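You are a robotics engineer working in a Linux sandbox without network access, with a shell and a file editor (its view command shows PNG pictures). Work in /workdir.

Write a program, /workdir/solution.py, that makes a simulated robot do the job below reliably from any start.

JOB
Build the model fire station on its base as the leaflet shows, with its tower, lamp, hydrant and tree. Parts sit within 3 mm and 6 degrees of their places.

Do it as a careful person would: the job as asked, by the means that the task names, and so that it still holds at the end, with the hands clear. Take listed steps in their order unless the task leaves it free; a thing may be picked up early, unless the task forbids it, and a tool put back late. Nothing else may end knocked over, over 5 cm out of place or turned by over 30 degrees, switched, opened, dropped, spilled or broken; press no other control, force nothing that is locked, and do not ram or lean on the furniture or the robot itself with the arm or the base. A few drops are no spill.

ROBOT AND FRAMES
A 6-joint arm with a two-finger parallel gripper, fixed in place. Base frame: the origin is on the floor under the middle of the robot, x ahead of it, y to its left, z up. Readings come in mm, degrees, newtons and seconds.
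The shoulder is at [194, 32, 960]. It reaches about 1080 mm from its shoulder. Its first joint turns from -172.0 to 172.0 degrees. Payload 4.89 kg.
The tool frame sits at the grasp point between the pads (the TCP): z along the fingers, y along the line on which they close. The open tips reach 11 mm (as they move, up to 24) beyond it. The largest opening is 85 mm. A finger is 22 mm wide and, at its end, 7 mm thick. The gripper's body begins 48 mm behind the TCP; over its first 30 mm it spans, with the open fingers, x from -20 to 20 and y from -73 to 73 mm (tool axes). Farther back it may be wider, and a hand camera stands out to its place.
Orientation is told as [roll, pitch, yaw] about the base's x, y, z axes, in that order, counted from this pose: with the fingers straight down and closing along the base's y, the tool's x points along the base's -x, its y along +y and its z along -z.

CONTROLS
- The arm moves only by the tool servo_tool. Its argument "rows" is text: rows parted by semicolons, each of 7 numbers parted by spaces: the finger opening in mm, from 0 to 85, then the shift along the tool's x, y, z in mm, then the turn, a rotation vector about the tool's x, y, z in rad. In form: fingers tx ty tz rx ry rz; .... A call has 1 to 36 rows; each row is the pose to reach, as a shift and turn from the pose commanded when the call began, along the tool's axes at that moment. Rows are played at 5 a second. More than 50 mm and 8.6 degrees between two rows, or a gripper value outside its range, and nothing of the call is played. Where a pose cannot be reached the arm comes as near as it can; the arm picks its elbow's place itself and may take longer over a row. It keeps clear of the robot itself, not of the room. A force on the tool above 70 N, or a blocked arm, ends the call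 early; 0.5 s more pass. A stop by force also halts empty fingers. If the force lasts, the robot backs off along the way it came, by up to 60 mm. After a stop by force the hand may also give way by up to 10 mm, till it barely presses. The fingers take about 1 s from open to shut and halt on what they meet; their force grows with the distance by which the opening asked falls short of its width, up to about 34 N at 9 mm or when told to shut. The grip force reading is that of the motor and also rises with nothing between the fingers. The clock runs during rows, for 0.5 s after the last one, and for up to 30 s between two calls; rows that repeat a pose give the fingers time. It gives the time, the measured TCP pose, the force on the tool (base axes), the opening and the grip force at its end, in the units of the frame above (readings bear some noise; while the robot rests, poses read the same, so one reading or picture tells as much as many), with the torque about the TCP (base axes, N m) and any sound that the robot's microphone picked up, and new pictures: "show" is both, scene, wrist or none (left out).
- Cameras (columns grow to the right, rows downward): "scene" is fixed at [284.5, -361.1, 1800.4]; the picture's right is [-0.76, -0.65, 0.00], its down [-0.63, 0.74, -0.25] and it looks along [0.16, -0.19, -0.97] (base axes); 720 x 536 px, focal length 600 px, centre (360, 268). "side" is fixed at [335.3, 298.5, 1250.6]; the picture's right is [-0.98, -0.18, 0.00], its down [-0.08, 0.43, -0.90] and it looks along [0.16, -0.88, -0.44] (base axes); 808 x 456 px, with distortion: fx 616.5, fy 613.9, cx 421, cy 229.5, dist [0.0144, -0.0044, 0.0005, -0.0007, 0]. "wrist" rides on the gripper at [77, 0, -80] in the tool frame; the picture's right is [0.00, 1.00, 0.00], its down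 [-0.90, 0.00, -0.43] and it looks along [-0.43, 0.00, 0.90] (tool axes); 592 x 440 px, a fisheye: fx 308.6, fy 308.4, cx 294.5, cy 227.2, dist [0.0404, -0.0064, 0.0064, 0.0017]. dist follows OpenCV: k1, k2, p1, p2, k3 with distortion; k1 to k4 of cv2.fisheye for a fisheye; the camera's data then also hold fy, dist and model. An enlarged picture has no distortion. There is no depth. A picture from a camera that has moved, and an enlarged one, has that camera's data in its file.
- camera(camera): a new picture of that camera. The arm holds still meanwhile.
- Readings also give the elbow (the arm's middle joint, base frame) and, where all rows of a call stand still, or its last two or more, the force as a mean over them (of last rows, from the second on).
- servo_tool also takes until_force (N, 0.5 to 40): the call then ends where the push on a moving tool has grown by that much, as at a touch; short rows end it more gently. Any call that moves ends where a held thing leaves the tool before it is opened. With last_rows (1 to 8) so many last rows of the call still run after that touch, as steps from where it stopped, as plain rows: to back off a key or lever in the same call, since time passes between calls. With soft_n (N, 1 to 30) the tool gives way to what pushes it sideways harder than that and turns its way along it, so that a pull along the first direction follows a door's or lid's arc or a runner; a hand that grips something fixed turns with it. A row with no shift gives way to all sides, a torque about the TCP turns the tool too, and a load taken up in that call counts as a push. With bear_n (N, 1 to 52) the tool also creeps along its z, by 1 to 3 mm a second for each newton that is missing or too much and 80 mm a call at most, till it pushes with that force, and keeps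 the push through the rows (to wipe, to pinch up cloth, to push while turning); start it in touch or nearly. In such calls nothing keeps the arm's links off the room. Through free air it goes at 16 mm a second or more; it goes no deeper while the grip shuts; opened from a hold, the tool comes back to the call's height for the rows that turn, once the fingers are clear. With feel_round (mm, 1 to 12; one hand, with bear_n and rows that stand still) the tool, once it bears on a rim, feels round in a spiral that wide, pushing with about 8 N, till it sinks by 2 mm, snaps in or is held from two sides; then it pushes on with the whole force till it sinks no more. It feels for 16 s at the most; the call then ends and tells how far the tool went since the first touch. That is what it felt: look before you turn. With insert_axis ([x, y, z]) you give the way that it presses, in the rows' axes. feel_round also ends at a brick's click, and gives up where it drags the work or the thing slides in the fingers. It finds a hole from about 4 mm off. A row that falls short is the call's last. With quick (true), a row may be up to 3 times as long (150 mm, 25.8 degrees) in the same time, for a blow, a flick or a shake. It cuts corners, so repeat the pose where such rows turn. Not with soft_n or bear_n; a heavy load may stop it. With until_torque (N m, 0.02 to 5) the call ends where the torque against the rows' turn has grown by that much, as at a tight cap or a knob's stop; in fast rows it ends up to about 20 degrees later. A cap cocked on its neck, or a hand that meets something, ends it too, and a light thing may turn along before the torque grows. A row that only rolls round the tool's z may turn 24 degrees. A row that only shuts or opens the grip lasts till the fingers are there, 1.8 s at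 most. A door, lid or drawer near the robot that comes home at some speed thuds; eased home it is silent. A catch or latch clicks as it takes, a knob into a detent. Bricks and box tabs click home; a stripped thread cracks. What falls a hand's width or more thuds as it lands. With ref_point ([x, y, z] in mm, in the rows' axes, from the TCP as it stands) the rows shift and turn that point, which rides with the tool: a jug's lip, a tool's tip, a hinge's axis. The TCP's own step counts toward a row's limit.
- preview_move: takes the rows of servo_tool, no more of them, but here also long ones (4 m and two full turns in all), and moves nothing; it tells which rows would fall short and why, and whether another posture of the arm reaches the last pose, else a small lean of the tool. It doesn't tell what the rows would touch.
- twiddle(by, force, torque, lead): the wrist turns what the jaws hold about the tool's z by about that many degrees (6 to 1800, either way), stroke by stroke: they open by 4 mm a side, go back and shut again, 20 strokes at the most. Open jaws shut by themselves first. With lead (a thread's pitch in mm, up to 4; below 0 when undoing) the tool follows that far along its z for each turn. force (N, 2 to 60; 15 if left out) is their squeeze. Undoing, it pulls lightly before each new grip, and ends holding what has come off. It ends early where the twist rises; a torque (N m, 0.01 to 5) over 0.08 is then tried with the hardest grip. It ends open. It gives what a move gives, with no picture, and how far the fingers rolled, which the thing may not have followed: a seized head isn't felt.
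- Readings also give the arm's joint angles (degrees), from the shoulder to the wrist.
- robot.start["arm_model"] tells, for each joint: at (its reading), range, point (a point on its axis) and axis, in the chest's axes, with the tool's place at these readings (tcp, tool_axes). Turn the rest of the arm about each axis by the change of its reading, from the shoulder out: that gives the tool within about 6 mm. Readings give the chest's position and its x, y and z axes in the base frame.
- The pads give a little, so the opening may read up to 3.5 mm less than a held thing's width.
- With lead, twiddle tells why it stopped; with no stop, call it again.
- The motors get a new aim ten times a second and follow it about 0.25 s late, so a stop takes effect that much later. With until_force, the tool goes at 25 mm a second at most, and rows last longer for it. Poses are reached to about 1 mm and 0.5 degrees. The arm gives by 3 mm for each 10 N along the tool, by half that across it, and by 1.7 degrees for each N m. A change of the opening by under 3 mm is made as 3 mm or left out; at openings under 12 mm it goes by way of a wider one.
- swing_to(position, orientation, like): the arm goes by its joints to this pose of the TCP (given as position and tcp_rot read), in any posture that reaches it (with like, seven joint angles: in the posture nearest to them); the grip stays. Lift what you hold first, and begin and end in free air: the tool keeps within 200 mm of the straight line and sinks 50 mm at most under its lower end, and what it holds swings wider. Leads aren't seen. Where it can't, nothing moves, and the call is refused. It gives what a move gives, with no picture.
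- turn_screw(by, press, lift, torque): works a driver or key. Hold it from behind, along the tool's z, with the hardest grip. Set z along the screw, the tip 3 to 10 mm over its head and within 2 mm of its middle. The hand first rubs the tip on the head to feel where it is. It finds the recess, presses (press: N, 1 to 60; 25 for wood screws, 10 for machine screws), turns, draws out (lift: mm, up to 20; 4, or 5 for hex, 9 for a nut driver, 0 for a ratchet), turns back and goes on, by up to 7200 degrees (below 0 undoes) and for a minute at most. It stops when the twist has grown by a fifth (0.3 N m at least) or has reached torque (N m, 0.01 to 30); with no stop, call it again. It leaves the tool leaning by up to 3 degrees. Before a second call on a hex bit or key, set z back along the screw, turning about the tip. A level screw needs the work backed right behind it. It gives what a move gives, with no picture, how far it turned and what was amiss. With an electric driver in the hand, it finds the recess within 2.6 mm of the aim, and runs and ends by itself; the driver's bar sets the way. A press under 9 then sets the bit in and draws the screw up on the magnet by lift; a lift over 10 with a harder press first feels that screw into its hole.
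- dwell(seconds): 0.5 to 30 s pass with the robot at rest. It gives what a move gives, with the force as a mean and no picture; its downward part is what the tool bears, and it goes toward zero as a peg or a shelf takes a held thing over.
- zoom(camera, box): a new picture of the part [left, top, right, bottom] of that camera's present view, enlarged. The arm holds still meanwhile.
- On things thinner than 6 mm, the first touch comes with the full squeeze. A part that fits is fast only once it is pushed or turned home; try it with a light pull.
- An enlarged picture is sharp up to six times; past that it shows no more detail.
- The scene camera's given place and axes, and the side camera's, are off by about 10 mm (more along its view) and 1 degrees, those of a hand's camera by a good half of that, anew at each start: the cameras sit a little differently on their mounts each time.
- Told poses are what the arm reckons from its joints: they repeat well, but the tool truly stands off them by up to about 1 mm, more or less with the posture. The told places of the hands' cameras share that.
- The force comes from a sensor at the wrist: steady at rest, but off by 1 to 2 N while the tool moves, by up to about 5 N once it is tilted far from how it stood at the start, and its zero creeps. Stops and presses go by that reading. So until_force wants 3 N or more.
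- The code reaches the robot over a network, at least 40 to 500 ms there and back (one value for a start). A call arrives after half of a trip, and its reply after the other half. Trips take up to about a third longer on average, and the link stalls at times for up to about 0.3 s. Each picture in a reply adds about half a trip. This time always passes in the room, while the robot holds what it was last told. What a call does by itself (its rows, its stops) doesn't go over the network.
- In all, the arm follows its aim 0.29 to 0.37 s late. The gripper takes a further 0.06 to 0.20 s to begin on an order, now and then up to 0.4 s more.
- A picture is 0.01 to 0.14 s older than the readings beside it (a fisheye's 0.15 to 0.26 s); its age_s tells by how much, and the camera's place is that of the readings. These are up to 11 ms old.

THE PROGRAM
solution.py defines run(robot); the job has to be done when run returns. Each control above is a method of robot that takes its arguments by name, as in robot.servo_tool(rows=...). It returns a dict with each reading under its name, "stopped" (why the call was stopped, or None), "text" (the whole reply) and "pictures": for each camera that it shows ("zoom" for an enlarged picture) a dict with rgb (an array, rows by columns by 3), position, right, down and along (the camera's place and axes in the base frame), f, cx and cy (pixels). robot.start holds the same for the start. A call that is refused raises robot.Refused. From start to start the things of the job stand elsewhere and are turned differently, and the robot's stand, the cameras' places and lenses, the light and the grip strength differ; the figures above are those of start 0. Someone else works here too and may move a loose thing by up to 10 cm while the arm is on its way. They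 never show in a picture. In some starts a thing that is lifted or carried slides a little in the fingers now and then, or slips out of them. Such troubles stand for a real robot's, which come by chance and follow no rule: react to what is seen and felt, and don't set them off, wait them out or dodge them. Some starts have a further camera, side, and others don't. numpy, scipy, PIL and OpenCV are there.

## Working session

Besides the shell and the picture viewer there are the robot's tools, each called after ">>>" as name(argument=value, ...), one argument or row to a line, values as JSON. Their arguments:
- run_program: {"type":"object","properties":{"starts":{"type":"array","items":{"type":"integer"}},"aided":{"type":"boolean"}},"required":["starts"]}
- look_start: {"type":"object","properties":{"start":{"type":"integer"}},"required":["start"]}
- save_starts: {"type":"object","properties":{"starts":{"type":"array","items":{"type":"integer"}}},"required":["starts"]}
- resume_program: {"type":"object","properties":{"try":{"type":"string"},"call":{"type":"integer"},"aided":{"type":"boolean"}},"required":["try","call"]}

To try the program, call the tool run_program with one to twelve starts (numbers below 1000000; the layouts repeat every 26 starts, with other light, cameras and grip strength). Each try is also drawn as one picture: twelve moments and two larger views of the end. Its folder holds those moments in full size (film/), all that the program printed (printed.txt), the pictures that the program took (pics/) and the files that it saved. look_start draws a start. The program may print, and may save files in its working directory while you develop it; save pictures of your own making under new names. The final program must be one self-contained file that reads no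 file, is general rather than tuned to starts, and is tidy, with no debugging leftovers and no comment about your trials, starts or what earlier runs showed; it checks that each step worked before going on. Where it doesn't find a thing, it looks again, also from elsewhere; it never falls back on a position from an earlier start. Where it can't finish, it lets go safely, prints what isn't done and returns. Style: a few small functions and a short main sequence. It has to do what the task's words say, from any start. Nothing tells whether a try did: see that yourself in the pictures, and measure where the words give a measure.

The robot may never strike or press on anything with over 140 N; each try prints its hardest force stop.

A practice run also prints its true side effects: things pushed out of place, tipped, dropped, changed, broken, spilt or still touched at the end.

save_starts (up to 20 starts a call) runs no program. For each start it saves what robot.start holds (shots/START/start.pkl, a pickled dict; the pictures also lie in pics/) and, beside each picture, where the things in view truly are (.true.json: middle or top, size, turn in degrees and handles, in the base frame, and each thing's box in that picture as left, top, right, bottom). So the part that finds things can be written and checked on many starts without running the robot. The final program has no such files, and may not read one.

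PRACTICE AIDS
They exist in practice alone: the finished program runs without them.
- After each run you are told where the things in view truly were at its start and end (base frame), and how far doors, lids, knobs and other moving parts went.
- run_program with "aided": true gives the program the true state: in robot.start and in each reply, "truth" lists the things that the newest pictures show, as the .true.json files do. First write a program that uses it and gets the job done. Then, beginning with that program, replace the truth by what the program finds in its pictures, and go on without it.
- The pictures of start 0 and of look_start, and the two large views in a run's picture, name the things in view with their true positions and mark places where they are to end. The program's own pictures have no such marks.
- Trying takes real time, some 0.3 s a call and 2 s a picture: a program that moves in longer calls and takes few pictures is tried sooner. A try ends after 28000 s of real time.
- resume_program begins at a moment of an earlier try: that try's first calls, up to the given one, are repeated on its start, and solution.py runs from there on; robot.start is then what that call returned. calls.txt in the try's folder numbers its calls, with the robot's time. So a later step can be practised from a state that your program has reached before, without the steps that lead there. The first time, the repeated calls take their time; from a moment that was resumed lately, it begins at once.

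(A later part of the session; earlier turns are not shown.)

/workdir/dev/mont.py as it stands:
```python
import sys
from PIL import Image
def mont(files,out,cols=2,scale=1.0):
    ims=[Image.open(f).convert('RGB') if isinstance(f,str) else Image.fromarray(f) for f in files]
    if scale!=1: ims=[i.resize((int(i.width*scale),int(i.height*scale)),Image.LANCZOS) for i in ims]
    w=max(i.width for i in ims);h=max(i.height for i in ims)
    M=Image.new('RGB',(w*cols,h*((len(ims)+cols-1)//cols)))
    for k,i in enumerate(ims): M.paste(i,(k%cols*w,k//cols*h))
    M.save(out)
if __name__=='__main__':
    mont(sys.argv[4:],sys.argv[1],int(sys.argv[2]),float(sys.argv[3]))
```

```bash
cd /workdir; d=$(ls -d runs/021_*); python3 dev/mont.py dev/v.png 4 1 $d/face?_-1.png $d/face?_1.png
```

```text
(no output)
```

View /workdir/dev/v.png

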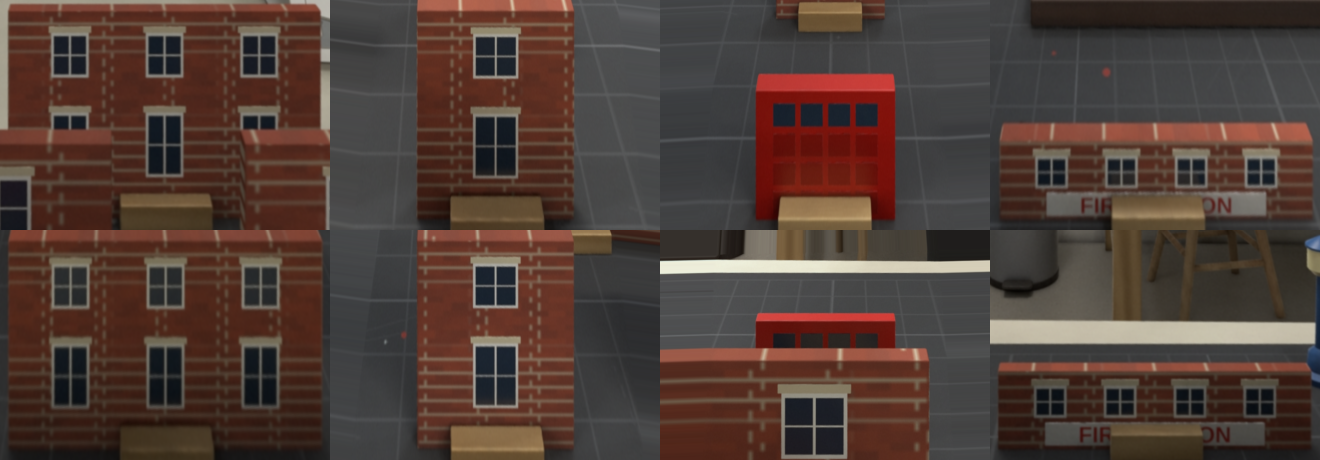

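```bash
cd /workdir; ls; ls src dev runs | head -100; cat mk.sh; wc -l src/*.py
```

```text
__pycache__
dev
mk.sh
pics
runs
shots
solution.py
src
start0
dev:
an4.py
an5.py
ba.py
col.pkl
col.py
core.py
gb.pkl
geo.py
geo2.py
geo_base.py
geo_parts.py
geo_roof.py
he1.npy
he1b.npy
hooks.py
lib0.py
m0.png
m1.png
main_aided.py
mont.py
rect.py
rep.py
t1.py
t10.py
t2.py
t3.py
t4.py
t5.py
t6.py
t7.py
t8.py
t9.py
tab.py
util.py
v.png
v2.png

runs:
002_start1
004_start1
005_start1
006_start1
007_start1
008_start1
009_start1
010_start1
011_start1
012_start1
013_start1
014_start1
015_start0
015_start123
015_start16
015_start17
015_start20
015_start21
015_start22
015_start29
015_start57
015_start92
016_start1
017_start0
017_start16
017_start2
017_start3
018_start2
019_start26
019_start27
019_start30
019_start31
019_start32
019_start33
019_start34
019_start35
019_start53
019_start79
020_start16
020_start19
020_start2
020_start20
020_start22
020_start5
020_start53
020_start79
021_start2

src:
a_geom.py
b_kit.py
c_arm.py
d_vision.py
f_bench.py
g_work.py
y_main.py
#!/bin/bash
cd /workdir
if [ "$1" = final ]; then cat src/[a-z]_*.py | grep -v '# DEV$' > solution.py; else cat src/[a-z]_*.py dev/hooks.py > solution.py; fi
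python3 -m py_compile solution.py && wc -l solution.py
  157 src/a_geom.py
  120 src/b_kit.py
  130 src/c_arm.py
  219 src/d_vision.py
  231 src/f_bench.py
  195 src/g_work.py
   12 src/y_main.py
 1064 total
```

```bash
cd /workdir; cat src/a_geom.py src/b_kit.py src/c_arm.py
```

```text
"""Builds the model fire station: each part is found by fitting its shape to pictures,
picked, measured again in the fingers, lined up over its place and eased home."""
import functools
import itertools
import operator

import cv2
import numpy as np
from scipy.spatial import ConvexHull, cKDTree
from scipy.spatial.transform import Rotation


class Trouble(Exception):
    """A step did not work out."""


# ---------------------------------------------------------------- poses (4 x 4, mm, degrees)

def pose(xyz=(0, 0, 0), roll=0, pitch=0, yaw=0):
    T = np.eye(4)
    T[:3, :3] = Rotation.from_euler("xyz", [roll, pitch, yaw], degrees=True).as_matrix()
    T[:3, 3] = xyz
    return T


def twist(x):
    """The pose for a shift and a rotation vector."""
    T = np.eye(4)
    T[:3, :3], T[:3, 3] = cv2.Rodrigues(np.array(x[3:6], float))[0], x[:3]
    return T


def untwist(T):
    return np.r_[T[:3, 3], Rotation.from_matrix(T[:3, :3]).as_rotvec()]


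def apply(T, points):
    return np.asarray(points) @ T[:3, :3].T + T[:3, 3]


def moved(T, shift):
    T = T.copy()
    T[:3, 3] += shift
    return T


def unit(v):
    return v / (np.linalg.norm(v, axis=-1, keepdims=True) + 1e-12)


def wrap(angle, period=360):
    return (angle + period / 2) % period - period / 2


def heading(T):
    return np.degrees(np.arctan2(T[1, 0], T[0, 0]))


def lean(T):
    return np.degrees(np.arccos(np.clip(T[2, 2], -1, 1)))


inv, norm, first = np.linalg.inv, np.linalg.norm, operator.itemgetter(0)
UP = np.array([0., 0., 1.])
RANDOM = np.random.default_rng(0)


# ---------------------------------------------------------------- shapes

def block(colour, size, heights, at=(0, 0), taper=1):
    """A box (or a tapering one) as a list of one convex solid."""
    return [(colour, np.array([[at[0] + i * k * size[0] / 2, at[1] + j * k * size[1] / 2, z]
                               for z, k in zip(heights, (1, taper)) for i in (-1, 1) for j in (-1, 1)]))]


def turned(colour, *profiles, at=(0, 0)):
    """One convex solid of revolution for each profile (radius, height, radius, height, ...)."""
    angles = np.arange(20) * np.pi / 10
    return [(colour, np.array([[at[0] + r * np.cos(a), at[1] + r * np.sin(a), z]
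                               for r, z in np.reshape(profile, (-1, 2)) for a in angles]))
            for profile in profiles]


class Shape:
    """A union of convex solids, with points along its edges and over its skin."""

    def __init__(self, solids, spacing=1.5):
        hulls = [ConvexHull(corners) for _, corners in solids]
        planes = [np.unique(h.equations.round(6), axis=0) for h in hulls]
        self.solids, self.planes = solids, np.vstack(planes)
        self.starts = np.cumsum([0] + [len(p) for p in planes[:-1]])
        self.owner = np.repeat(np.arange(len(hulls)), [len(p) for p in planes])
        self.colours = np.array([colour for colour, _ in solids])
        self.corners = np.vstack([corners for _, corners in solids])
        self.low, self.high = self.corners.min(0), self.corners.max(0)
        self.middle = (self.low + self.high) / 2
        self.radius = norm(self.corners - self.middle, axis=1).max()
        self.edges = np.array([row for h in hulls for row in self.edge_points(h, spacing)]).transpose(1, 0, 2)
        skins = [self.skin_points(h, 2 * spacing) for h in hulls]
        skin, colours = np.vstack(skins), np.repeat(self.colours, [len(s) for s in skins])
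        outside = self.distance(skin[:, :3] + .05 * skin[:, 3:]) > 0
        self.skin, self.normals, self.skin_colours = skin[outside, :3], skin[outside, 3:], colours[outside]

    @staticmethod
    def edge_points(hull, spacing):
        """Rows of (point, direction, normal of one face, normal of the other)."""
        normals = hull.equations[:, :3]
        for face, side in np.argwhere(hull.neighbors > np.arange(len(normals))[:, None]):
            other = hull.neighbors[face, side]
            a, b = hull.points[np.delete(hull.simplices[face], side)]
            if normals[face] @ normals[other] < .9999 and norm(b - a) > .22:
                count = max(1, round(norm(b - a) / spacing))
                for k in range(count):
                    yield a + (b - a) * (k + .5) / count, unit(b - a), normals[face], normals[other]

    @staticmethod
    def skin_points(hull, spacing):
        """Rows of (point, normal), spread evenly over the faces."""
        a, b, c = hull.points[hull.simplices].transpose(1, 0, 2)
        area = np.cumsum(norm(np.cross(b - a, c - a), axis=1)) / 2 / spacing ** 2
        k = np.arange(area[-1])
        face, u, v = np.searchsorted(area, k), np.sqrt(k * .7549 % 1)[:, None], (k * .5698 % 1)[:, None]
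        return np.c_[a[face] * (1 - u) + u * (b[face] * v + c[face] * (1 - v)), hull.equations[face, :3]]

    def samples(self, count):
        """Some points of the skin, with their normals and colours."""
        some = np.random.default_rng(0).permutation(len(self.skin))[:count]
        return self.skin[some], self.normals[some], self.skin_colours[some]

    def distance(self, points):
        """About how far each point is from the shape; below 0 inside."""
        points = np.vstack([points.T, np.ones(len(points))])
        return np.min([(planes @ points).max(0) for planes in np.split(self.planes, self.starts[1:])], axis=0)

    def cast(self, eye, rays):
        """How far each ray from the eye runs before it meets the shape, and the plane it meets."""
        slope = rays @ self.planes[:, :3].T + 1e-12
        reach = -(self.planes[:, :3] @ eye + self.planes[:, 3]) / slope
        enter = np.maximum.reduceat(np.where(slope < 0, reach, 0), self.starts, axis=1)
        leave = np.minimum.reduceat(np.where(slope > 0, reach, 1e6), self.starts, axis=1)
        depth = np.where((0 < enter) & (enter < leave), enter, 1e6)
        met = (reach == depth.min(1)[:, None]) & (self.owner == depth.argmin(1)[:, None])
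        return depth.min(1), met.argmax(1)

    def outline(self, eye):
        """The edge points that show from the eye, their directions, and the colours left and right."""
        point, along, one, two = self.edges
        facing = [((eye - point) * n).sum(1) > 0 for n in (one, two)]
        keep = (facing[0] != facing[1]) | (facing[0] & ((one * two).sum(1) < .8))
        point, along = point[keep], along[keep]
        aside = .12 * unit(np.cross(point - eye, along))
        (d1, p1), (d2, p2) = (self.cast(eye, unit(point + s * aside - eye)) for s in (-1, 1))
        c1, c2 = (np.where(d < 1e5, self.colours[self.owner[p]], "") for d, p in ((d1, p1), (d2, p2)))
        differs = (c1 != c2) | (abs(d1 - d2) > 3) | ((self.planes[p1, :3] * self.planes[p2, :3]).sum(1) < .8)
        keep = differs & (abs(np.minimum(d1, d2) - norm(point - eye, axis=1)) < 2.5)
        keep &= ~np.isin(np.where(d1 < d2, c1, c2), ("dull", "table"))
        return point[keep], along[keep], *(np.where(c == "dull", "", c)[keep] for c in (c1, c2))


# ---------------------------------------------------------------- the kit

DECK, SEAT, POST = 19.4, 20, 84                        # the base's plate, where parts rest on it, the posts above it
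LEFT, RIGHT, FRONT, BACK = -105.1, 35.1, -15, 62.2   # lines of the posts on the base
TOWER, TREE, HYDRANT, LAMP = (92.05, 42), (96, -44), (44, -62), (-112, -60)   # the pegs
MIDDLE, BAYS = (LEFT + RIGHT) / 2, ((3 * LEFT + RIGHT) / 4, (LEFT + 3 * RIGHT) / 4)
BOARD, PLATE = (880, 340, 8), (256, 164)
ROUND = 15                                             # the period that stands for "any turn"


class Thing:
    """period: the turn after which it looks the same. grips: (height, reach of the tips past it, width, turn).
    It belongs at the pose seat on the thing on, and goes depth mm onto its peg or into its slots.
    falls: the rolls at which it can lie when it has fallen over."""

    def __init__(self, name, solids, spacing, period=360, grips=(), on=None, seat=None, depth=0, falls=()):
        self.name, self.shape, self.period, self.grips = name, Shape(solids, spacing), period, grips
        self.on, self.seat, self.depth, self.falls = on, seat, depth, falls
        self.pose, self.built = None, False

    def corners(self):
        return apply(self.pose, self.shape.corners)

    def turns(self):
        return [pose(yaw=yaw) for yaw in range(0, 360, self.period)]

    def rested(self, T, floor):
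        """The pose nearest T at which it stands or lies level on the floor."""
        rest = min((pose(roll=roll) @ turn for roll in (0, *self.falls) for turn in self.turns()),
                   key=lambda rest: round(lean(T @ inv(rest))))
        level, middle = pose(yaw=heading(T @ inv(rest))) @ rest @ pose(-self.shape.middle), apply(T, self.shape.middle)
        return moved(level, (*middle[:2], floor(middle) - apply(level, self.shape.corners)[:, 2].min()))


def make_board():
    solids = block("dark", BOARD[:2], (-BOARD[2], 0)) + block("table", np.add(BOARD[:2], 70), (-9, -BOARD[2]))
    return Thing("board", solids, 4., 180)


def make_leaflet():
    """The room that the leaflet on its stand takes up behind the board, in the board's axes."""
    corners = [(x, y, z) for x in (-310, 310) for y, z in ((200, -8), (395, 262), (395, -8))]
    return Thing("leaflet", [("dull", np.array(corners))], 6.)


def make_holder():
    return Thing("holder", block("tan", (36, 6), (0, 11), (0, 6.5)) + block("tan", (36, 6), (0, 11), (0, -6.5)), 2.)


def post(x, y, height, slots):
    solids = block("cream", (13.1, 13.1), (DECK, DECK + height), (x, y))
    for (dx, dy), side in itertools.product(slots, (-5, 5)):
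        solids += block("cream", (4.9, 3.1) if dx else (3.1, 4.9), (DECK, DECK + height),
                        (x + 9 * dx + side * dy, y + 9 * dy + side * dx))
    return solids


def make_base():
    solids = block("dull", PLATE, (0, DECK - .3)) + block("paving", (250.4, 158.4), (DECK - .3, DECK))
    solids += block("lawn", (56.1, 64.1), (DECK - .2, DECK + .1), (94.1, -44.1))
    for x in BAYS:
        solids += block("road", (52, 55.1), (DECK - .2, DECK + .1), (x, -50.5))
        solids += block("yellow", (1.9, 46.2), (DECK, DECK + .2), (x, -51))
    for (x, dx), (y, dy) in itertools.product(((LEFT, 1), (RIGHT, -1)), ((FRONT, 1), (BACK, -1))):
        solids += post(x, y, POST, [(dx, 0), (0, dy)])
    solids += post(MIDDLE, FRONT, 52, [(1, 0), (-1, 0)]) + block("cream", (13.6, 13.6), (DECK, DECK + 9.1), TOWER)
    for at, z, radius, shank, tip, height in (
            ((LEFT, FRONT), DECK + POST, 2.8, 2.9, 1.3, 5.8), ((RIGHT, BACK), DECK + POST, 2.8, 2.9, 1.3, 5.8),
            (TREE, DECK, 4.05, 5.6, 2.5, 8), (HYDRANT, DECK, 2.1, 3.5, 1, 6), (LAMP, DECK, 3.1, 5, 1.5, 8.2)):
        solids += turned("cream", (radius, z, radius, z + shank, tip, z + height), at=at)
    return Thing("base", solids, 2.)


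def make_walls(base):
    side = (FRONT + BACK) / 2
    return [Thing(name, block(colour, (length, 5.9), (0, height - .3)), 1.5, 180, [(height - bite, bite, 6, 0)],
                  base, pose((x, y, SEAT + z), yaw=yaw), POST - z, [90])
            for name, colour, length, height, bite, x, y, z, yaw in (
                ("long wall", "brick", 126, 84, 10, MIDDLE, BACK, 0, 0),
                ("left wall", "brick", 63, 84, 10, LEFT, side, 0, 90),
                ("right wall", "brick", 63, 84, 10, RIGHT, side, 0, 90),
                ("left door", "red", 56, 52, 8, BAYS[0], FRONT, 0, 0),
                ("right door", "red", 56, 52, 8, BAYS[1], FRONT, 0, 0),
                ("name wall", "brick", 126, 32, 8, MIDDLE, FRONT, 52, 0))]


def make_tops(base):
    solids = block("slate", (162, 98.6), (0, 8.2)) + block("slate", (67, 25.5), (8.2, 23.5))
    solids += block("slate", (69.5, 27.3), (23.5, 25))
    for side in (-1, 1):
        solids += block("cream", (163.15, 3.45), (4.6, 8.3), (0, side * 48.3))
        solids += block("cream", (3.45, 100.05), (4.6, 8.3), (side * 79.85, 0))
    roof = Thing("roof", solids, 2., 180, [(18, 7, 28, 0), (18, 7, 69.5, 90)],
                 base, pose((MIDDLE, (FRONT + BACK) / 2, SEAT + POST)), 6, [180])
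    solids = block("cream", (38, 38), (0, 7.6)) + block("brick", (38, 38), (7.6, 98.4))
    solids += block("cream", (38, 38), (98.4, 103.6)) + block("cream", (11.5, 11.5), (103.6, 110.2))
    tower = Thing("tower", solids, 1.5, 90, [(90, 10, 38, 0)], base, pose((*TOWER, SEAT)), 9.2, [90])
    solids = block("white", (34, 34), (0, 8.05)) + block("white", (34, 34), (25.5, 30.1))
    solids += block("cream", (11.4, 11.4), (30.1, 36.8))
    for at in itertools.product((-13.75, 13.75), repeat=2):
        solids += block("white", (5.4, 5.4), (8.05, 25.5), at)
    belfry = Thing("belfry", solids, 1., 90, [(17, 13, 34, 0)], tower, pose((0, 0, 104.2)), 7, [90, 180])
    solids = block("teal", (39.9, 39.9), (0, 9)) + block("teal", (37.9, 37.9), (9, 34.9), taper=.04)
    solids += turned("dull", (.8, 34.9, 1.9, 36.3, .4, 40.4))
    spire = Thing("spire", solids, 1., 90, [(6.2, 4.2, 40, 0)], belfry, pose((0, 0, 30.5)), 7, [122])
    return [roof, tower, belfry, spire]


def make_street(base):
    tree = turned("brown", (11.2, 0, 11.2, 2.5), (6.5, 2.5, 6.5, 11, 3.5, 16), (3.5, 16, 3.5, 24))
    tree += turned("green", (8, 23, 15, 28, 18.2, 38, 17, 50, 12.8, 60, 8.1, 66, 4.05, 69.5))
    hydrant = turned("yellow", (6.6, 0, 6.6, 1.3), (5.1, 1.3, 5.1, 10.7), (6.3, 10.7, 6.3, 11.8),
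                     (4.6, 11.8, 3.1, 15.2), (1.15, 15.2, 1.15, 17))
    lamp = turned("blue", (8.6, 0, 8.6, 2.4), (5.65, 2.4, 5.65, 10.9, 2.3, 14.1), (2.3, 14.1, 1.8, 49.9),
                  (7.05, 63, 7.05, 63.8, .5, 68.8)) + turned("cream", (2.3, 49.9, 6.05, 52.4, 6.05, 63))
    return [Thing("tree", tree, 1., ROUND, [(42, 13, 34.3, 0)], base, pose((*TREE, SEAT)), 8, [79]),
            Thing("hydrant", hydrant, .7, ROUND, [(10, 7, 12, 0)], base, pose((*HYDRANT, SEAT)), 6, [91]),
            Thing("lamp", lamp, .8, ROUND, [(58, 9, 13, 0)], base, pose((*LAMP, SEAT)), 8.2, [91])]


# ---------------------------------------------------------------- the arm

DOWN = pose(pitch=180)   # the tool with its fingers straight down
OPEN, STRETCH = 85, 808  # the widest opening; the most that is asked of the arm from shoulder to wrist


def tips(opening):
    """How far the finger tips reach past the tool's point."""
    return np.sqrt(57.15 ** 2 - (opening / 2 - 5.5) ** 2) - 33.15


@functools.lru_cache(None)
def hand(opening):
    """The gripper and its camera, in the tool's axes."""
    tip = tips(opening)
    solids = block("dull", (40, 150), (-95, tip - 52)) + block("dull", (80, 80), (-150, -68))
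    solids += block("dull", (25, 40), (-110, -60), (-47.5, 0)) + block("dull", (65, 32), (-115, -68), (72.5, 0))
    for side, (wide, thick, heights) in itertools.product((-1, 1), (
            (22, 7.5, (tip - 8, tip)), (22, 14, (tip - 38, tip - 8)), (39, 36, (tip - 55, tip - 36)))):
        solids += block("dull", (wide, thick), heights, (0, side * (opening + thick) / 2))
    return Shape(solids, 20)


def camera_pose(picture):
    T = pose(picture["position"])
    T[:3, :3] = Rotation.from_matrix(np.c_[picture["right"], picture["down"], picture["along"]]).as_matrix()
    return T


class Arm:
    """Keeps the pose last asked for (aim) and the pose last read (tool)."""

    def __init__(self, robot):
        self.robot, self.lens, self.mounts = robot, robot.start["pictures"]["wrist"], []
        self.shoulder = np.add(robot.start["chest position"], robot.start["arm_model"]["point"][0])
        self.read(robot.start)
        self.aim, self.opening = self.tool, OPEN

    def read(self, reply):
        """The camera's place is told more finely than the tool's, so it is preferred."""
        self.tool, self.width = pose(reply["position"], *reply["tcp_rot"]) @ DOWN, reply["grip_width"]
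        self.holding = reply["grasp_force"] > 7
        self.force = np.array(reply["ft_force"])  # DEV
        if "wrist" in reply.get("pictures", {}):
            camera = camera_pose(reply["pictures"]["wrist"])
            self.mounts.append(untwist(inv(self.tool) @ camera))
            self.mount = twist(np.median(self.mounts[:12], axis=0))
            self.tool = camera @ inv(self.mount)

    def joints(self, T):
        """Swing, how far out and up the wrist is from the shoulder, and the wrist's three angles."""
        x, y, _ = apply(T, (0, 0, -242)) - self.shoulder
        swing = np.degrees(np.arctan2(y, x) - np.arcsin(min(1, 134 / np.hypot(x, y))))
        local = inv(pose(self.shoulder, yaw=swing)) @ T @ DOWN
        pitch, roll, spin = Rotation.from_matrix(local[:3, :3]).as_euler("YXZ")
        out, _, up = apply(local, (0, 0, 242))
        return np.r_[swing, out - 100 * np.cos(pitch), up + 100 * np.sin(pitch), np.degrees([pitch, roll, spin])]

    def frames(self, q):
        """The two wrist frames and the tool for such joints."""
        inner = pose(self.shoulder, yaw=q[0]) @ pose((q[1], 134, q[2]), pitch=q[3])
        outer = inner @ pose((100, 0, 0), roll=q[4])
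        return inner, outer, outer @ pose((0, 0, -242), yaw=q[5]) @ DOWN

    def reaches(self, T):
        swing, out, up, pitch, roll, spin = self.joints(T)
        return (-100 < swing < 60 and out > 130 and 190 < np.hypot(out, up) < STRETCH
                and -70 < pitch < 48 and abs(roll) < 55 and abs(spin) < 170)

    def links(self, T):
        """Middles of balls, 60 mm in radius, that cover the wrist and the end of the forearm."""
        inner, outer, _ = self.frames(self.joints(T))
        return np.vstack([apply(inner, [(-20, 0, 0), (40, 0, 0), (0, -60, 0), (0, -110, 0), (0, -150, 0)]),
                          apply(outer, [(0, 0, 20), (0, 0, -40), (0, 0, -90)])])

    def raised(self, q, ceiling, load=()):
        """The joints that lift hand and load above the ceiling, drawn in where the arm is too short for that."""
        body = np.vstack([hand(OPEN).corners, hand(0).corners, *load])
        up = q[2] + max(0, ceiling - apply(self.frames(q)[2], body)[:, 2].min())
        return np.r_[q[0], min(q[1], np.sqrt((STRETCH + 3) ** 2 - up ** 2)), up, q[3:]]

    def play(self, poses, **options):
        """Runs through the poses. False if the arm was stopped or fell short."""
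        for k in range(0, len(poses), 36):
            batch = poses[k:k + 36]
            rows = [" ".join(f"{v:.5f}" for v in (self.opening, *untwist(inv(self.aim) @ T))) for T in batch]
            reply = self.robot.servo_tool(rows=";".join(rows), **options)
            self.read(reply)
            if reply["stopped"] or "out of reach" in reply["text"] or norm((self.tool - batch[-1])[:3, 3]) > 8:
                self.aim = self.tool
                return False
            drift = untwist(inv(batch[-1]) @ self.tool) * ("until_force" not in options)
            self.aim = batch[-1] @ twist(drift / 4)
        return True

    def grip(self, opening, **options):
        self.opening = min(opening, OPEN)
        self.play([self.aim] * 3, **options)

    def slide(self, goal, step=20, **options):
        """A straight move, step mm a row."""
        way = untwist(inv(self.aim) @ goal)
        count = int(max(norm(way[:3]) / step, norm(way[3:]) / .1)) + 1
        return self.play([self.aim @ twist(way * min(1, k / count)) for k in range(1, count + 2)], **options)

    def travel(self, goal, ceiling, load=()):
        """Up, across with the hand and its load above the ceiling, and down to the goal."""
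        start, end = self.joints(self.aim), self.joints(goal)
        corners = [start, *(self.raised(q, ceiling, load) for q in np.linspace(start, end, 12)), end]
        fine = [self.frames(q)[2] for a, b in zip(corners, corners[1:]) for q in np.linspace(a, b, 40)]
        rows = [self.aim]
        for k, (T, following) in enumerate(zip(fine, fine[1:])):
            step = untwist(inv(rows[-1]) @ following)
            if k in (39, len(fine) - 40):
                rows += [T, T]
            elif norm(step[:3]) > 42 or norm(step[3:]) > .14:
                rows.append(T)
        if not self.play(rows[1:] + [goal] * 2, show="wrist"):
            raise Trouble("the arm did not get where it was sent")

    def settle(self, goal, error, tries=10):
        """The arm lands a little off each time; lands anew until error(tool) is below 1."""
        for attempt in range(tries):
            away = apply(pose(yaw=self.joints(goal)[0]), (1, 1, 1))
            aside = moved(goal, 3 * away) @ twist(np.r_[0, 0, 0, .02 * away @ goal[:3, :3]])
            self.play([aside, aside, goal, goal], show="wrist")
            if error(self.tool) < 1 + attempt / tries:
                return
```

```bash
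cd /workdir; cat src/d_vision.py src/f_bench.py
```

```text
# ---------------------------------------------------------------- pictures

PALETTE = {   # log(red / green), log(blue / green) and log(brightness) with the board as grey, and their spreads
    "dark": (0, 0, 3.8, .04, .05, .4), "road": (.02, -.01, 4.46, .03, .04, .2),
    "slate": (-.07, .06, 4.5, .025, .035, .3), "paving": (.03, -.08, 4.9, .02, .03, .25),
    "white": (.01, -.05, 5.05, .02, .03, .45), "table": (.04, -.115, 5.15, .03, .04, .25),
    "cream": (.05, -.16, 4.9, .03, .06, .45), "tan": (.2, -.35, 4.6, .06, .1, .4),
    "brown": (.23, -.25, 3.8, .05, .08, .3), "brick": (.44, -.22, 4.35, .16, .09, .4),
    "red": (1.05, -.17, 4.5, .25, .18, .5), "yellow": (.19, -1.1, 4.9, .07, .4, .45),
    "green": (-.4, -.63, 4.3, .08, .12, .35), "lawn": (-.23, -.55, 4.6, .06, .1, .25),
    "teal": (-.58, -.14, 4.55, .12, .06, .35), "blue": (-.35, .33, 4.4, .14, .1, .4)}


def likeness(rgb):
    """For each colour of the palette, from 0 to 1, how well it explains the pixels beside the one that does best."""
    red, green, blue = np.moveaxis(np.log(rgb + 4), -1, 0)
    features = red - green, blue - green, np.maximum(np.maximum(red, green), blue)
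    misfit = np.array([4 + sum(((f - c[k]) / c[k + 3]) ** 2 for k, f in enumerate(features))
                       for c in PALETTE.values()])
    return dict(zip(PALETTE, (misfit.min(0) / misfit) ** 2))


def suits(colours, likenesses):
    """The likeness of each row of pixels to the colour named for that row."""
    result = np.zeros_like(likenesses["dark"])
    for colour in set(colours) & set(PALETTE):
        result[colours == colour] = likenesses[colour][colours == colour]
    return result


def in_sight(eye, points, screens):
    """Which points are not behind one of the screens (shape, pose)."""
    rays, depth = unit(points - eye), norm(points - eye, axis=1)
    seen = np.ones(len(points), bool)
    for shape, T in screens:
        near = seen & (norm(np.cross(apply(T, shape.middle) - eye, rays), axis=1) < shape.radius)
        if near.any():
            seen[near] = shape.cast(apply(inv(T), eye), rays[near] @ T[:3, :3])[0] > depth[near] - 1.5
    return seen


class View:
    """An undistorted picture, the camera's pose, and where the hand was."""

    def __init__(self, picture, arm, gain, correction=np.eye(4), scale=1):
        self.pose = camera_pose(picture) @ correction
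        self.f, self.centre = picture["f"] * scale, np.array([picture["cx"], picture["cy"]]) - .5
        self.image = cv2.GaussianBlur(np.float32(picture["rgb"] * gain), (0, 0), .9)
        self.hand = hand(round(arm.width)), arm.tool

    @property
    def eye(self):
        return self.pose[:3, 3]

    def pixels(self, points):
        local = (points - self.eye) @ self.pose[:3, :3]
        return np.float32(local[..., :2] / np.maximum(local[..., 2:], 1) * self.f + self.centre)

    def sample(self, points):
        return cv2.remap(self.image, self.pixels(points), None, cv2.INTER_LINEAR, borderMode=cv2.BORDER_REPLICATE)

    def shows(self, points, things):
        """Which points are in the picture and not behind the hand or one of the things."""
        pixels = self.pixels(points)
        seen = ((pixels > 3) & (pixels < np.subtract(self.image.shape[1::-1], 4))).all(1)
        seen[seen] = in_sight(self.eye, points[seen], [self.hand] + [(t.shape, t.pose) for t in things])
        return seen

    def skin(self, shape, T, others):
        """What the picture holds where the shape should show, the colours due there, and the share not hidden."""
        points, normals, colours = shape.samples(400)
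        points = apply(T, points)
        front = (normals @ T[:3, :3].T * unit(self.eye - points)).sum(1) * (colours != "dull") > .15
        front[front] = in_sight(self.eye, points[front], [(shape, T)])
        seen = front & self.shows(points, others)
        return self.sample(points[None])[0, seen], colours[seen], seen.sum() / max(1, front.sum())

    def evidence(self, colours, others):
        """For each colour a map that is above 0 where it shows, below where not, and 0 on known things."""
        free = np.ones(self.image.shape[:2], np.float32)
        for shape, T in [self.hand] + [(t.shape, t.pose) for t in others]:
            for corners in (apply(T, corners) for _, corners in shape.solids):
                if ((corners - self.eye) @ self.pose[:3, 2]).min() > 1:
                    outline = cv2.convexHull(np.int32(self.pixels(corners)))
                    cv2.polylines(cv2.fillConvexPoly(free, outline, 0), [outline], True, 0, 4)
        likenesses = likeness(self.image)
        return {colour: (likenesses[colour] - .45) * free for colour in colours}


# ---------------------------------------------------------------- finding shapes in pictures

def anneal(merit, tries, steps, keep):
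    """Breeds ever closer variants of the best tries; gives the best of all."""
    for scale in (1, .7, .45, .25, .12, .06):
        best = tries[np.argsort(-merit(tries))[:keep]]
        tries = np.vstack([best, RANDOM.choice(best, 500) + RANDOM.normal(size=(500, len(steps))) * steps * scale])
    return tries[np.argmax(merit(tries))]


def search(shape, views, others, floor, allowed, roll=0, tilt=0):
    """By colours alone, the rough pose of a shape that rests on the floor, rolled that far, or None."""
    points, normals, colours = shape.samples(160)
    rest = pose(roll=roll) @ pose(-shape.middle)
    points, normals, height = apply(rest, points), normals @ rest[:3, :3].T, -apply(rest, shape.corners)[:, 2].min()
    names = sorted(sorted(set(colours) & set(PALETTE)), key=lambda name: -np.sum(colours == name))
    maps, spots = [view.evidence(names, others) for view in views], []
    for view, evidence in zip(views, maps):
        pixels = (np.argwhere(evidence[names[0]] > .4)[:, ::-1] - view.centre) / view.f
        rays = np.c_[pixels, np.ones(len(pixels))] @ view.pose[:3, :3].T
        spots.append(view.eye + rays * (floor(view.eye) + height - view.eye[2]) / rays[:, 2:])
    spots = np.vstack(spots)[allowed(np.vstack(spots))]

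    def unpack(tries):
        """A try is x, y, the rise above the floor and three angles."""
        return (tries[..., :3] + UP * (floor(tries[..., :3]) + height)[..., None],
                Rotation.from_euler("XYZ", tries[..., 3:], degrees=True).as_matrix())

    def merit(tries):
        (middles, turns), total = unpack(tries), 0
        at, facing = points @ turns.transpose(0, 2, 1) + middles[:, None], normals @ turns.transpose(0, 2, 1)
        for view, evidence in zip(views, maps):
            pixels, area = view.pixels(at), (facing @ unit(view.eye - middles)[..., None])[..., 0].clip(0)
            for name in names:
                found = cv2.remap(evidence[name], np.ascontiguousarray(pixels[:, colours == name]), None, 0)
                total += (found * area[:, colours == name]).sum(1)
        return total - 1e3 * (~allowed(middles) | (abs(tries[:, 2]) > tilt))

    if len(spots):
        tries = np.c_[RANDOM.choice(spots, 2500)[:, :2], np.zeros((2500, 3)), RANDOM.uniform(0, 360, 2500)]
        T = np.eye(4)
        T[:3, 3], T[:3, :3] = unpack(anneal(merit, tries, [shape.radius / 5] * 2 + [tilt / 2, tilt, tilt, 12], 25))
        return T @ rest


def slopes(frame, points, across):
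    """How far each point goes across its edge for a shift and a turn in the frame."""
    return np.c_[across @ frame[:3, :3], np.cross(points - frame[:3, 3], across) @ frame[:3, :3]]


class Edges:
    """For each point of a shape's outline, how much a line across it looks like that edge, step by step."""
    STEPS = np.arange(-14, 15)

    def __init__(self, shape, T, views, others, reach):
        rows = [self.scan(shape, T, view, others, reach) for view in views]
        self.points, self.across, self.step, self.by_camera, g, suited = map(np.concatenate, zip(*rows))
        peaks = (g >= np.roll(g, 1, 1)) & (g > np.roll(g, -1, 1)) & (g > 2) & (abs(self.STEPS) < 13)
        self.contrast, self.strength = g, peaks * g / (g + 6) * (.15 + .85 * suited)

    def scan(self, shape, T, view, others, reach):
        points, along, left, right = shape.outline(apply(inv(T), view.eye))
        seen = view.shows(apply(T, points), others)
        points, along, left, right = apply(T, points[seen]), along[seen] @ T[:3, :3].T, left[seen], right[seen]
        across, pixel = unit(np.cross(points - view.eye, along)), norm(points - view.eye, axis=1) / view.f
        step = np.maximum(reach / 12, pixel / 2)
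        lines = points[:, None] + (step[:, None] * self.STEPS)[..., None] * across[:, None]
        contrast = suited = np.ones(lines.shape[:2])
        if seen.any():
            rgb = sum(view.sample(lines + (k * pixel[:, None] * along)[:, None]) for k in (-1.5, 0, 1.5)) / 3
            contrast, likenesses = 2 * norm(np.gradient(rgb, axis=1), axis=2), likeness(rgb)
            for own, other, anchor in ((left, right, 4), (right, left, 0)):
                side = np.where((own == "")[:, None], 1 - .7 * suits(other, likenesses), suits(own, likenesses))
                suited = suited * cv2.filter2D(side, -1, (np.arange(5) != anchor)[None] / 4, anchor=(anchor, 0))
        by_lens = -((points - view.eye) @ view.pose[:3, 2]) * (across @ view.pose[:3, 2])
        return points, across, step, np.c_[-slopes(view.pose, points, across), by_lens], contrast, suited

    def nearest(self, expected):
        """The offset of the edge that best suits each expected one, and its weight."""
        reach = np.maximum(.8, 3 * self.step)
        near = np.exp(-((self.step[:, None] * self.STEPS - expected[:, None]) / reach[:, None]) ** 2)
        rows, best = np.arange(len(near)), (self.strength * near).argmax(1)
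        a, b, c = (self.contrast[rows, best + k] for k in (-1, 0, 1))
        offset = (self.STEPS[best] + np.clip((a - c) / (a - 2 * b + c - 1e-6), -1, 1) / 2) * self.step
        return offset, self.strength[rows, best] / (1 + (2 * (offset - expected) / reach) ** 2) ** 2

    def best_change(self, slope, doubt):
        """The change of pose, within about the doubt, that lays most of the outline on edges."""
        strength = cv2.GaussianBlur(self.strength, (7, 1), 1)
        rows = RANDOM.permutation(len(strength))[:600]

        def merit(tries):
            bins = np.clip(np.rint(tries @ slope[rows].T / self.step[rows]).astype(int) + 14, 0, 28)
            return strength[rows, bins].sum(1) * np.exp(-((tries / doubt) ** 2).sum(1) / 100)

        steps = np.minimum(doubt, 4 * np.median(self.step) / np.sqrt((slope ** 2).mean(0) + 1e-9))
        return anneal(merit, np.zeros((1, len(doubt))), steps, 8)


def spread(x, y, z, roll, pitch, yaw):
    return np.r_[x, y, z, np.radians([roll, pitch, yaw])] + 1e-6


def fit(shape, T, views, others, doubt, reach, pivot=np.eye(4), camera_doubt=(1e-7,) * 7):
    """The pose near T at which the shape's outline lies on the pictures' edges, and how well it does (0 to 1).
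    doubt tells how far T may be off about the pivot; with camera_doubt (mount and lens), the views are corrected too."""
    frame, doubt, total, quality = T @ pivot, np.r_[doubt, camera_doubt], np.zeros(13), 0
    for reach in [reach / 2.2 ** k for k in range(5) if reach / 2.2 ** k > 1.5] + [1, 1]:
        edges = Edges(shape, T, views, others, reach)
        if len(edges.points) < 8:
            return T, 0
        slope = np.c_[slopes(frame, edges.points, edges.across), edges.by_camera]
        x = edges.best_change(slope, doubt) if reach > 1 else np.zeros(13)
        for _ in range(6):
            offset, weight = edges.nearest(slope @ x)
            weighted = slope.T * weight / (.4 ** 2 + (2 * edges.step) ** 2)
            x = np.linalg.solve(weighted @ slope + np.diag(doubt ** -2), weighted @ offset - total / doubt ** 2)
        T, total, quality = frame @ twist(x[:6]) @ inv(frame) @ T, total + x, np.minimum(5 * weight, 1).mean()
        for view in views:
            view.pose, view.f = view.pose @ twist(x[6:12]), view.f * (1 + x[12])
    return T, quality


def colour_match(shape, T, views, others):
    """How well the shape's colours show at this pose (0 to 1), and how much of it is in the best of the views."""
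    rgb, colours, shown = zip(*(view.skin(shape, T, others) for view in views))
    match = suits(np.concatenate(colours), likeness(np.concatenate(rgb)))
    return match.sum() / max(1, len(match)), max(shown)


# ---------------------------------------------------------------- the bench: what stands where

SIGHT = unit(np.array([-.3, 0, .95]))   # a line of sight of the hand's camera that is clear of the fingers
TABLE = 740                             # about the height of a work table; the board's is measured
HEADROOM = 125                          # above the board: higher than any loose part
SMALL = 37.5                            # the radius of parts that may lean on the board's edge
LIKELY, CERTAIN = .4, .66               # scores of a match


def over(thing, size, points, margin=0):
    return (abs(apply(inv(thing.pose), points)[..., :2]) < np.divide(size[:2], 2) + margin).all(-1)


class Bench:
    def __init__(self, robot):
        self.robot, self.arm = robot, Arm(robot)
        self.gain, self.correction, self.scale = 1, np.eye(4), 1
        self.board, self.base, self.fixtures = make_board(), make_base(), [make_leaflet()]
        self.walls = make_walls(self.base)
        self.parts = self.walls + make_tops(self.base) + make_street(self.base)

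    def things(self, *but):
        return [t for t in (self.base, *self.parts, *self.fixtures) if t.pose is not None and t not in but]

    def put(self, thing, T):
        """Notes a thing's pose; what is built onto it goes along."""
        for part in self.parts:
            if part.built and part.on is thing:
                self.put(part, T @ inv(thing.pose) @ part.pose)
        thing.pose = T

    def ground(self, points, margin=0):
        """The height of the board or the table under the points."""
        return self.board.pose[2, 3] - BOARD[2] * ~over(self.board, BOARD, points, margin)

    def floor(self, points):
        """The same, with the base's plate."""
        return np.where(over(self.base, PLATE, points), self.base.pose[2, 3] + SEAT, self.ground(points))

    def cloud(self, things):
        return cKDTree(np.vstack([apply(t.pose, np.vstack([t.shape.skin, t.shape.edges[0][::2]])) for t in things]))

    def gap(self, T, opening, cloud):
        """The room between a cloud of points and the hand and wrist."""
        shape, links = hand(opening), self.arm.links(T)
        near = cloud.data
        for axis in (2, 0, 1):
            along = near @ T[:3, axis] - T[:3, 3] @ T[:3, axis]
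            near = near[(along > shape.low[axis] - 20) & (along < shape.high[axis] + 20)]
        near = apply(inv(T), near)
        return min(shape.distance(near).min(initial=20), cloud.query(links)[0].min() - 60,
                   (links[:, 2] - self.ground(links)).min() - 60)

    def ceiling(self):
        tops = [t.corners()[:, 2].max() + 25 for t in self.things(*self.fixtures)]
        return max([self.board.pose[2, 3] + HEADROOM] + tops)

    def travel(self, goal, load=()):
        self.arm.travel(goal, self.ceiling(), load)

    def approach(self, goal, load=()):
        """Travels to above the goal, then goes down feeling for anything in the way."""
        high = self.arm.frames(self.arm.raised(self.arm.joints(goal), self.ceiling(), load))[2]
        self.travel(high, load)
        if norm((high - goal)[:3, 3]) > 1 and not self.arm.slide(goal, until_force=8, show="wrist"):
            raise Trouble("something was in the way")

    def withdraw(self):
        """Lets go, and rises clear of everything."""
        arm = self.arm
        if arm.holding:
            arm.grip(max(arm.width + 10, 16))
        arm.slide(arm.frames(arm.raised(arm.joints(arm.aim), self.ceiling()))[2], 30)
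        arm.opening = OPEN

    def look(self, points, margin=15):
        """An enlarged picture from the hand's camera that holds the points."""
        lens, local = self.arm.lens, apply(inv(self.arm.tool @ self.arm.mount @ self.correction), points)
        angle = np.arctan2(norm(local[:, :2], axis=1), local[:, 2])[:, None]
        pixels = unit(local[:, :2]) * angle * (1 + lens["dist"][0] * angle ** 2) * lens["f"] + (lens["cx"], lens["cy"])
        full, margin = np.array(lens["rgb"].shape[1::-1]), margin * lens["f"] / norm(local, axis=1).min()
        low, high = np.clip(pixels.min(0) - margin, 0, full), np.clip(pixels.max(0) + margin, 0, full)
        size = int(np.clip(max(high - low), 100, full[1]))
        left, top = (int(v) for v in np.clip((low + high - size) / 2, 0, full - size))
        reply = self.robot.zoom(camera="wrist", box=[left, top, left + size, top + size])
        return View(reply["pictures"]["zoom"], self.arm, self.gain, self.correction, self.scale)

    def vantage(self, points, distance, screens, taken=(), slant=25):
        """A free pose of the tool from which the points show well, and from another side than in the views taken."""
        arm, middle, choices = self.arm, points.mean(0), []
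        swing = arm.joints(pose(middle) @ DOWN)[0]
        for yaw, pitch, roll, extra in itertools.product(range(-165, 180, 30), (-40, -20, 0, 20, 45),
                                                         (0, -30, 30), (0, 50)):
            T = pose((0, 0, 0), roll, pitch, swing + yaw) @ DOWN
            sight = apply(T, SIGHT)
            eye = middle - (distance + extra) * sight
            T = moved(T, eye - apply(T, arm.mount[:3, 3]))
            if arm.reaches(T) and apply(T, hand(OPEN).corners)[:, 2].min() > self.board.pose[2, 3] + HEADROOM:
                cost = (norm(arm.joints(T)[3:] - arm.joints(arm.aim)[3:]) / 150 + extra / 100
                        + abs(np.degrees(np.arccos(-sight[2])) - slant) / 25
                        + sum(4 * np.exp(-norm(unit(middle - view.eye) - sight) ** 2 / .25) for view in taken))
                choices.append((cost, eye, T))
        best, cloud = (np.inf, None), self.cloud(self.things())
        for cost, eye, T in sorted(choices, key=first):
            if cost < best[0] and self.gap(T, OPEN, cloud) > 15:
                hidden = np.mean(~in_sight(eye, points, [(t.shape, t.pose) for t in screens]))
                best = min(best, (cost + 5 * hidden, T), key=first)
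        if best[1] is None:
            raise Trouble("there is no place to look from")
        return best[1]

    def inspect(self, thing, count=2, distance=220):
        """Close pictures of a thing from several sides."""
        points, views = apply(thing.pose, thing.shape.samples(100)[0]), []
        for _ in range(count):
            self.travel(self.vantage(points, distance, self.things(thing), views))
            views.append(self.look(thing.corners()))
        return views

    def overview(self, slant=5):
        """Pictures of the whole board from high above."""
        views = []
        for x in (300, 100, -100, -300):
            patch = apply(self.board.pose, [(x + i, j - 15, 0) for i in (-230, 230) for j in (-230, 230)])
            self.travel(self.vantage(patch, 370, [], slant=slant))
            views.append(self.look(patch, 0))
        return views

    def refine(self, thing, T, views, floor):
        """A score and the exact pose for a rough one; the thing rests level unless the pictures say otherwise."""
        shape, others = thing.shape, self.things(thing)

        def scored(start, doubt, reach):
            T, quality = fit(shape, start, views, others, doubt, reach, inv(start) @ pose(apply(start, shape.middle)))
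            corners = apply(T, shape.corners)
            sunk = (self.ground(corners, -4) - corners[:, 2]).max() > 3
            return quality * colour_match(shape, T, views, others)[0] * (not sunk), T

        tilt = 8 if shape.radius < SMALL else 2
        score, T = scored(T, spread(5, 5, 4, tilt, tilt, 10), 8)
        return max((score - .08, T), scored(thing.rested(T, floor), spread(5, 5, .2, 0, 0, 5), 6), key=first)

    def find(self, thing, views, least=LIKELY):
        """Searches the views for a thing, upright or fallen. Notes its pose if it is there."""
        shape, others, best, wrong = thing.shape, self.things(thing), (least, None), []
        floor = self.ground if thing is self.base else self.floor

        def allowed(points):
            return over(self.board, BOARD, points, 70) & np.all([norm(points - w, axis=1) > shape.radius for w in wrong], 0)

        for roll in (None, 0, *thing.falls, 0, 0, *thing.falls, 0):
            T = thing.pose if roll is None else search(shape, views, others, floor, allowed, roll, 7 * (shape.radius < SMALL))
            if T is not None:
                score, T = self.refine(thing, T, views, floor)
                best = max(best, (score, T), key=first)
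                if score > CERTAIN:
                    break
                if roll == 0 and colour_match(shape, T, views, others)[0] < .75:
                    wrong.append(apply(T, shape.middle))
        if best[1] is not None:
            self.put(thing, best[1])
        log("find", thing.name, len(views), "%.2f" % best[0], best[1] is not None and (fmt(thing.pose), off(thing)))  # DEV
        return best[1] is not None

    def locate(self, thing):
        """Measures where a thing is; if it is not where it was, the whole board is searched."""
        for slant in (5, 20, 30):
            if thing.pose is not None and self.find(thing, self.inspect(thing)):
                return
            self.find(thing, self.overview(slant))
        raise Trouble(f"the {thing.name} was not found")


# ---------------------------------------------------------------- the first survey

def balance(images):
    """Gains that give the light table top its usual colour."""
    return np.array([165, 158, 142]) / np.percentile(np.vstack([i.reshape(-1, 3) for i in images]), 85, axis=0)


def find_board(bench):
    """Finds the board roughly with the fixed camera, then gives pictures of it from the hand's."""
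    board, scene = bench.board, bench.robot.start["pictures"]["scene"]
    T = search(board.shape, [View(scene, bench.arm, balance([scene["rgb"]]))], [], lambda points: np.array(TABLE),
               lambda points: norm(points[:, :2], axis=1) < 1200)
    if T is None:
        raise Trouble("the work board was not found")
    board.pose = bench.fixtures[0].pose = T @ pose(yaw=180 * (T[:2, 1] @ T[:2, 3] < 0))
    views = bench.overview()
    bench.gain = balance([view.image for view in views])
    for view in views:
        view.image *= bench.gain
    log("rough board", fmt(board.pose))  # DEV
    for reach in (140, 50):
        board.pose, quality = fit(board.shape, board.pose, views, [], spread(50, 50, 0, 0, 0, 5), reach)
        log("board", fmt(board.pose), quality)  # DEV
    grey = np.vstack([rgb[colours == "dark"] for rgb, colours, _ in (v.skin(board.shape, board.pose, []) for v in views)])
    for view in views:
        view.image *= 52 / np.median(grey, axis=0)
    bench.gain *= 52 / np.median(grey, axis=0)
    bench.fixtures[0].pose = board.pose
    return views


def calibrate(bench, views):
    """Measures the base from all round, and with it the lens and how the camera sits on the hand."""
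    base, board = bench.base, bench.board
    guesses = [search(base.shape, views, [], bench.ground, lambda points: over(board, BOARD, points))
               for _ in range(3)]
    base.pose = max(guesses, key=lambda T: colour_match(base.shape, T, views, []))
    near = bench.inspect(base, 5, 270)
    told, f = near[0].pose, near[0].f
    base.pose, quality = fit(base.shape, base.pose, near + views, [], spread(8, 8, 8, .05, .05, 4), 24,
                             camera_doubt=np.r_[spread(7, 7, 9, .7, .7, .7), .005])
    bench.correction, bench.scale = bench.correction @ inv(told) @ near[0].pose, bench.scale * near[0].f / f
    log("calibrated", fmt(bench.correction), bench.scale, "base", fmt(base.pose), "%.2f" % quality)  # DEV
    board.pose[2, 3] = base.pose[2, 3]
    board.pose = bench.fixtures[0].pose = fit(board.shape, board.pose, views, [base], spread(9, 9, 0, 0, 0, 2), 24)[0]
    return quality > .6


def survey(bench):
    views = find_board(bench)
    if not any(calibrate(bench, views) for _ in range(3)):
        raise Trouble("the base was not found")
    by_size = sorted(bench.parts, key=lambda part: -np.prod(part.shape.high - part.shape.low + 20))
    for least, part in itertools.product((CERTAIN, LIKELY), by_size):
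        if part.pose is None:
            bench.find(part, views, least)
```

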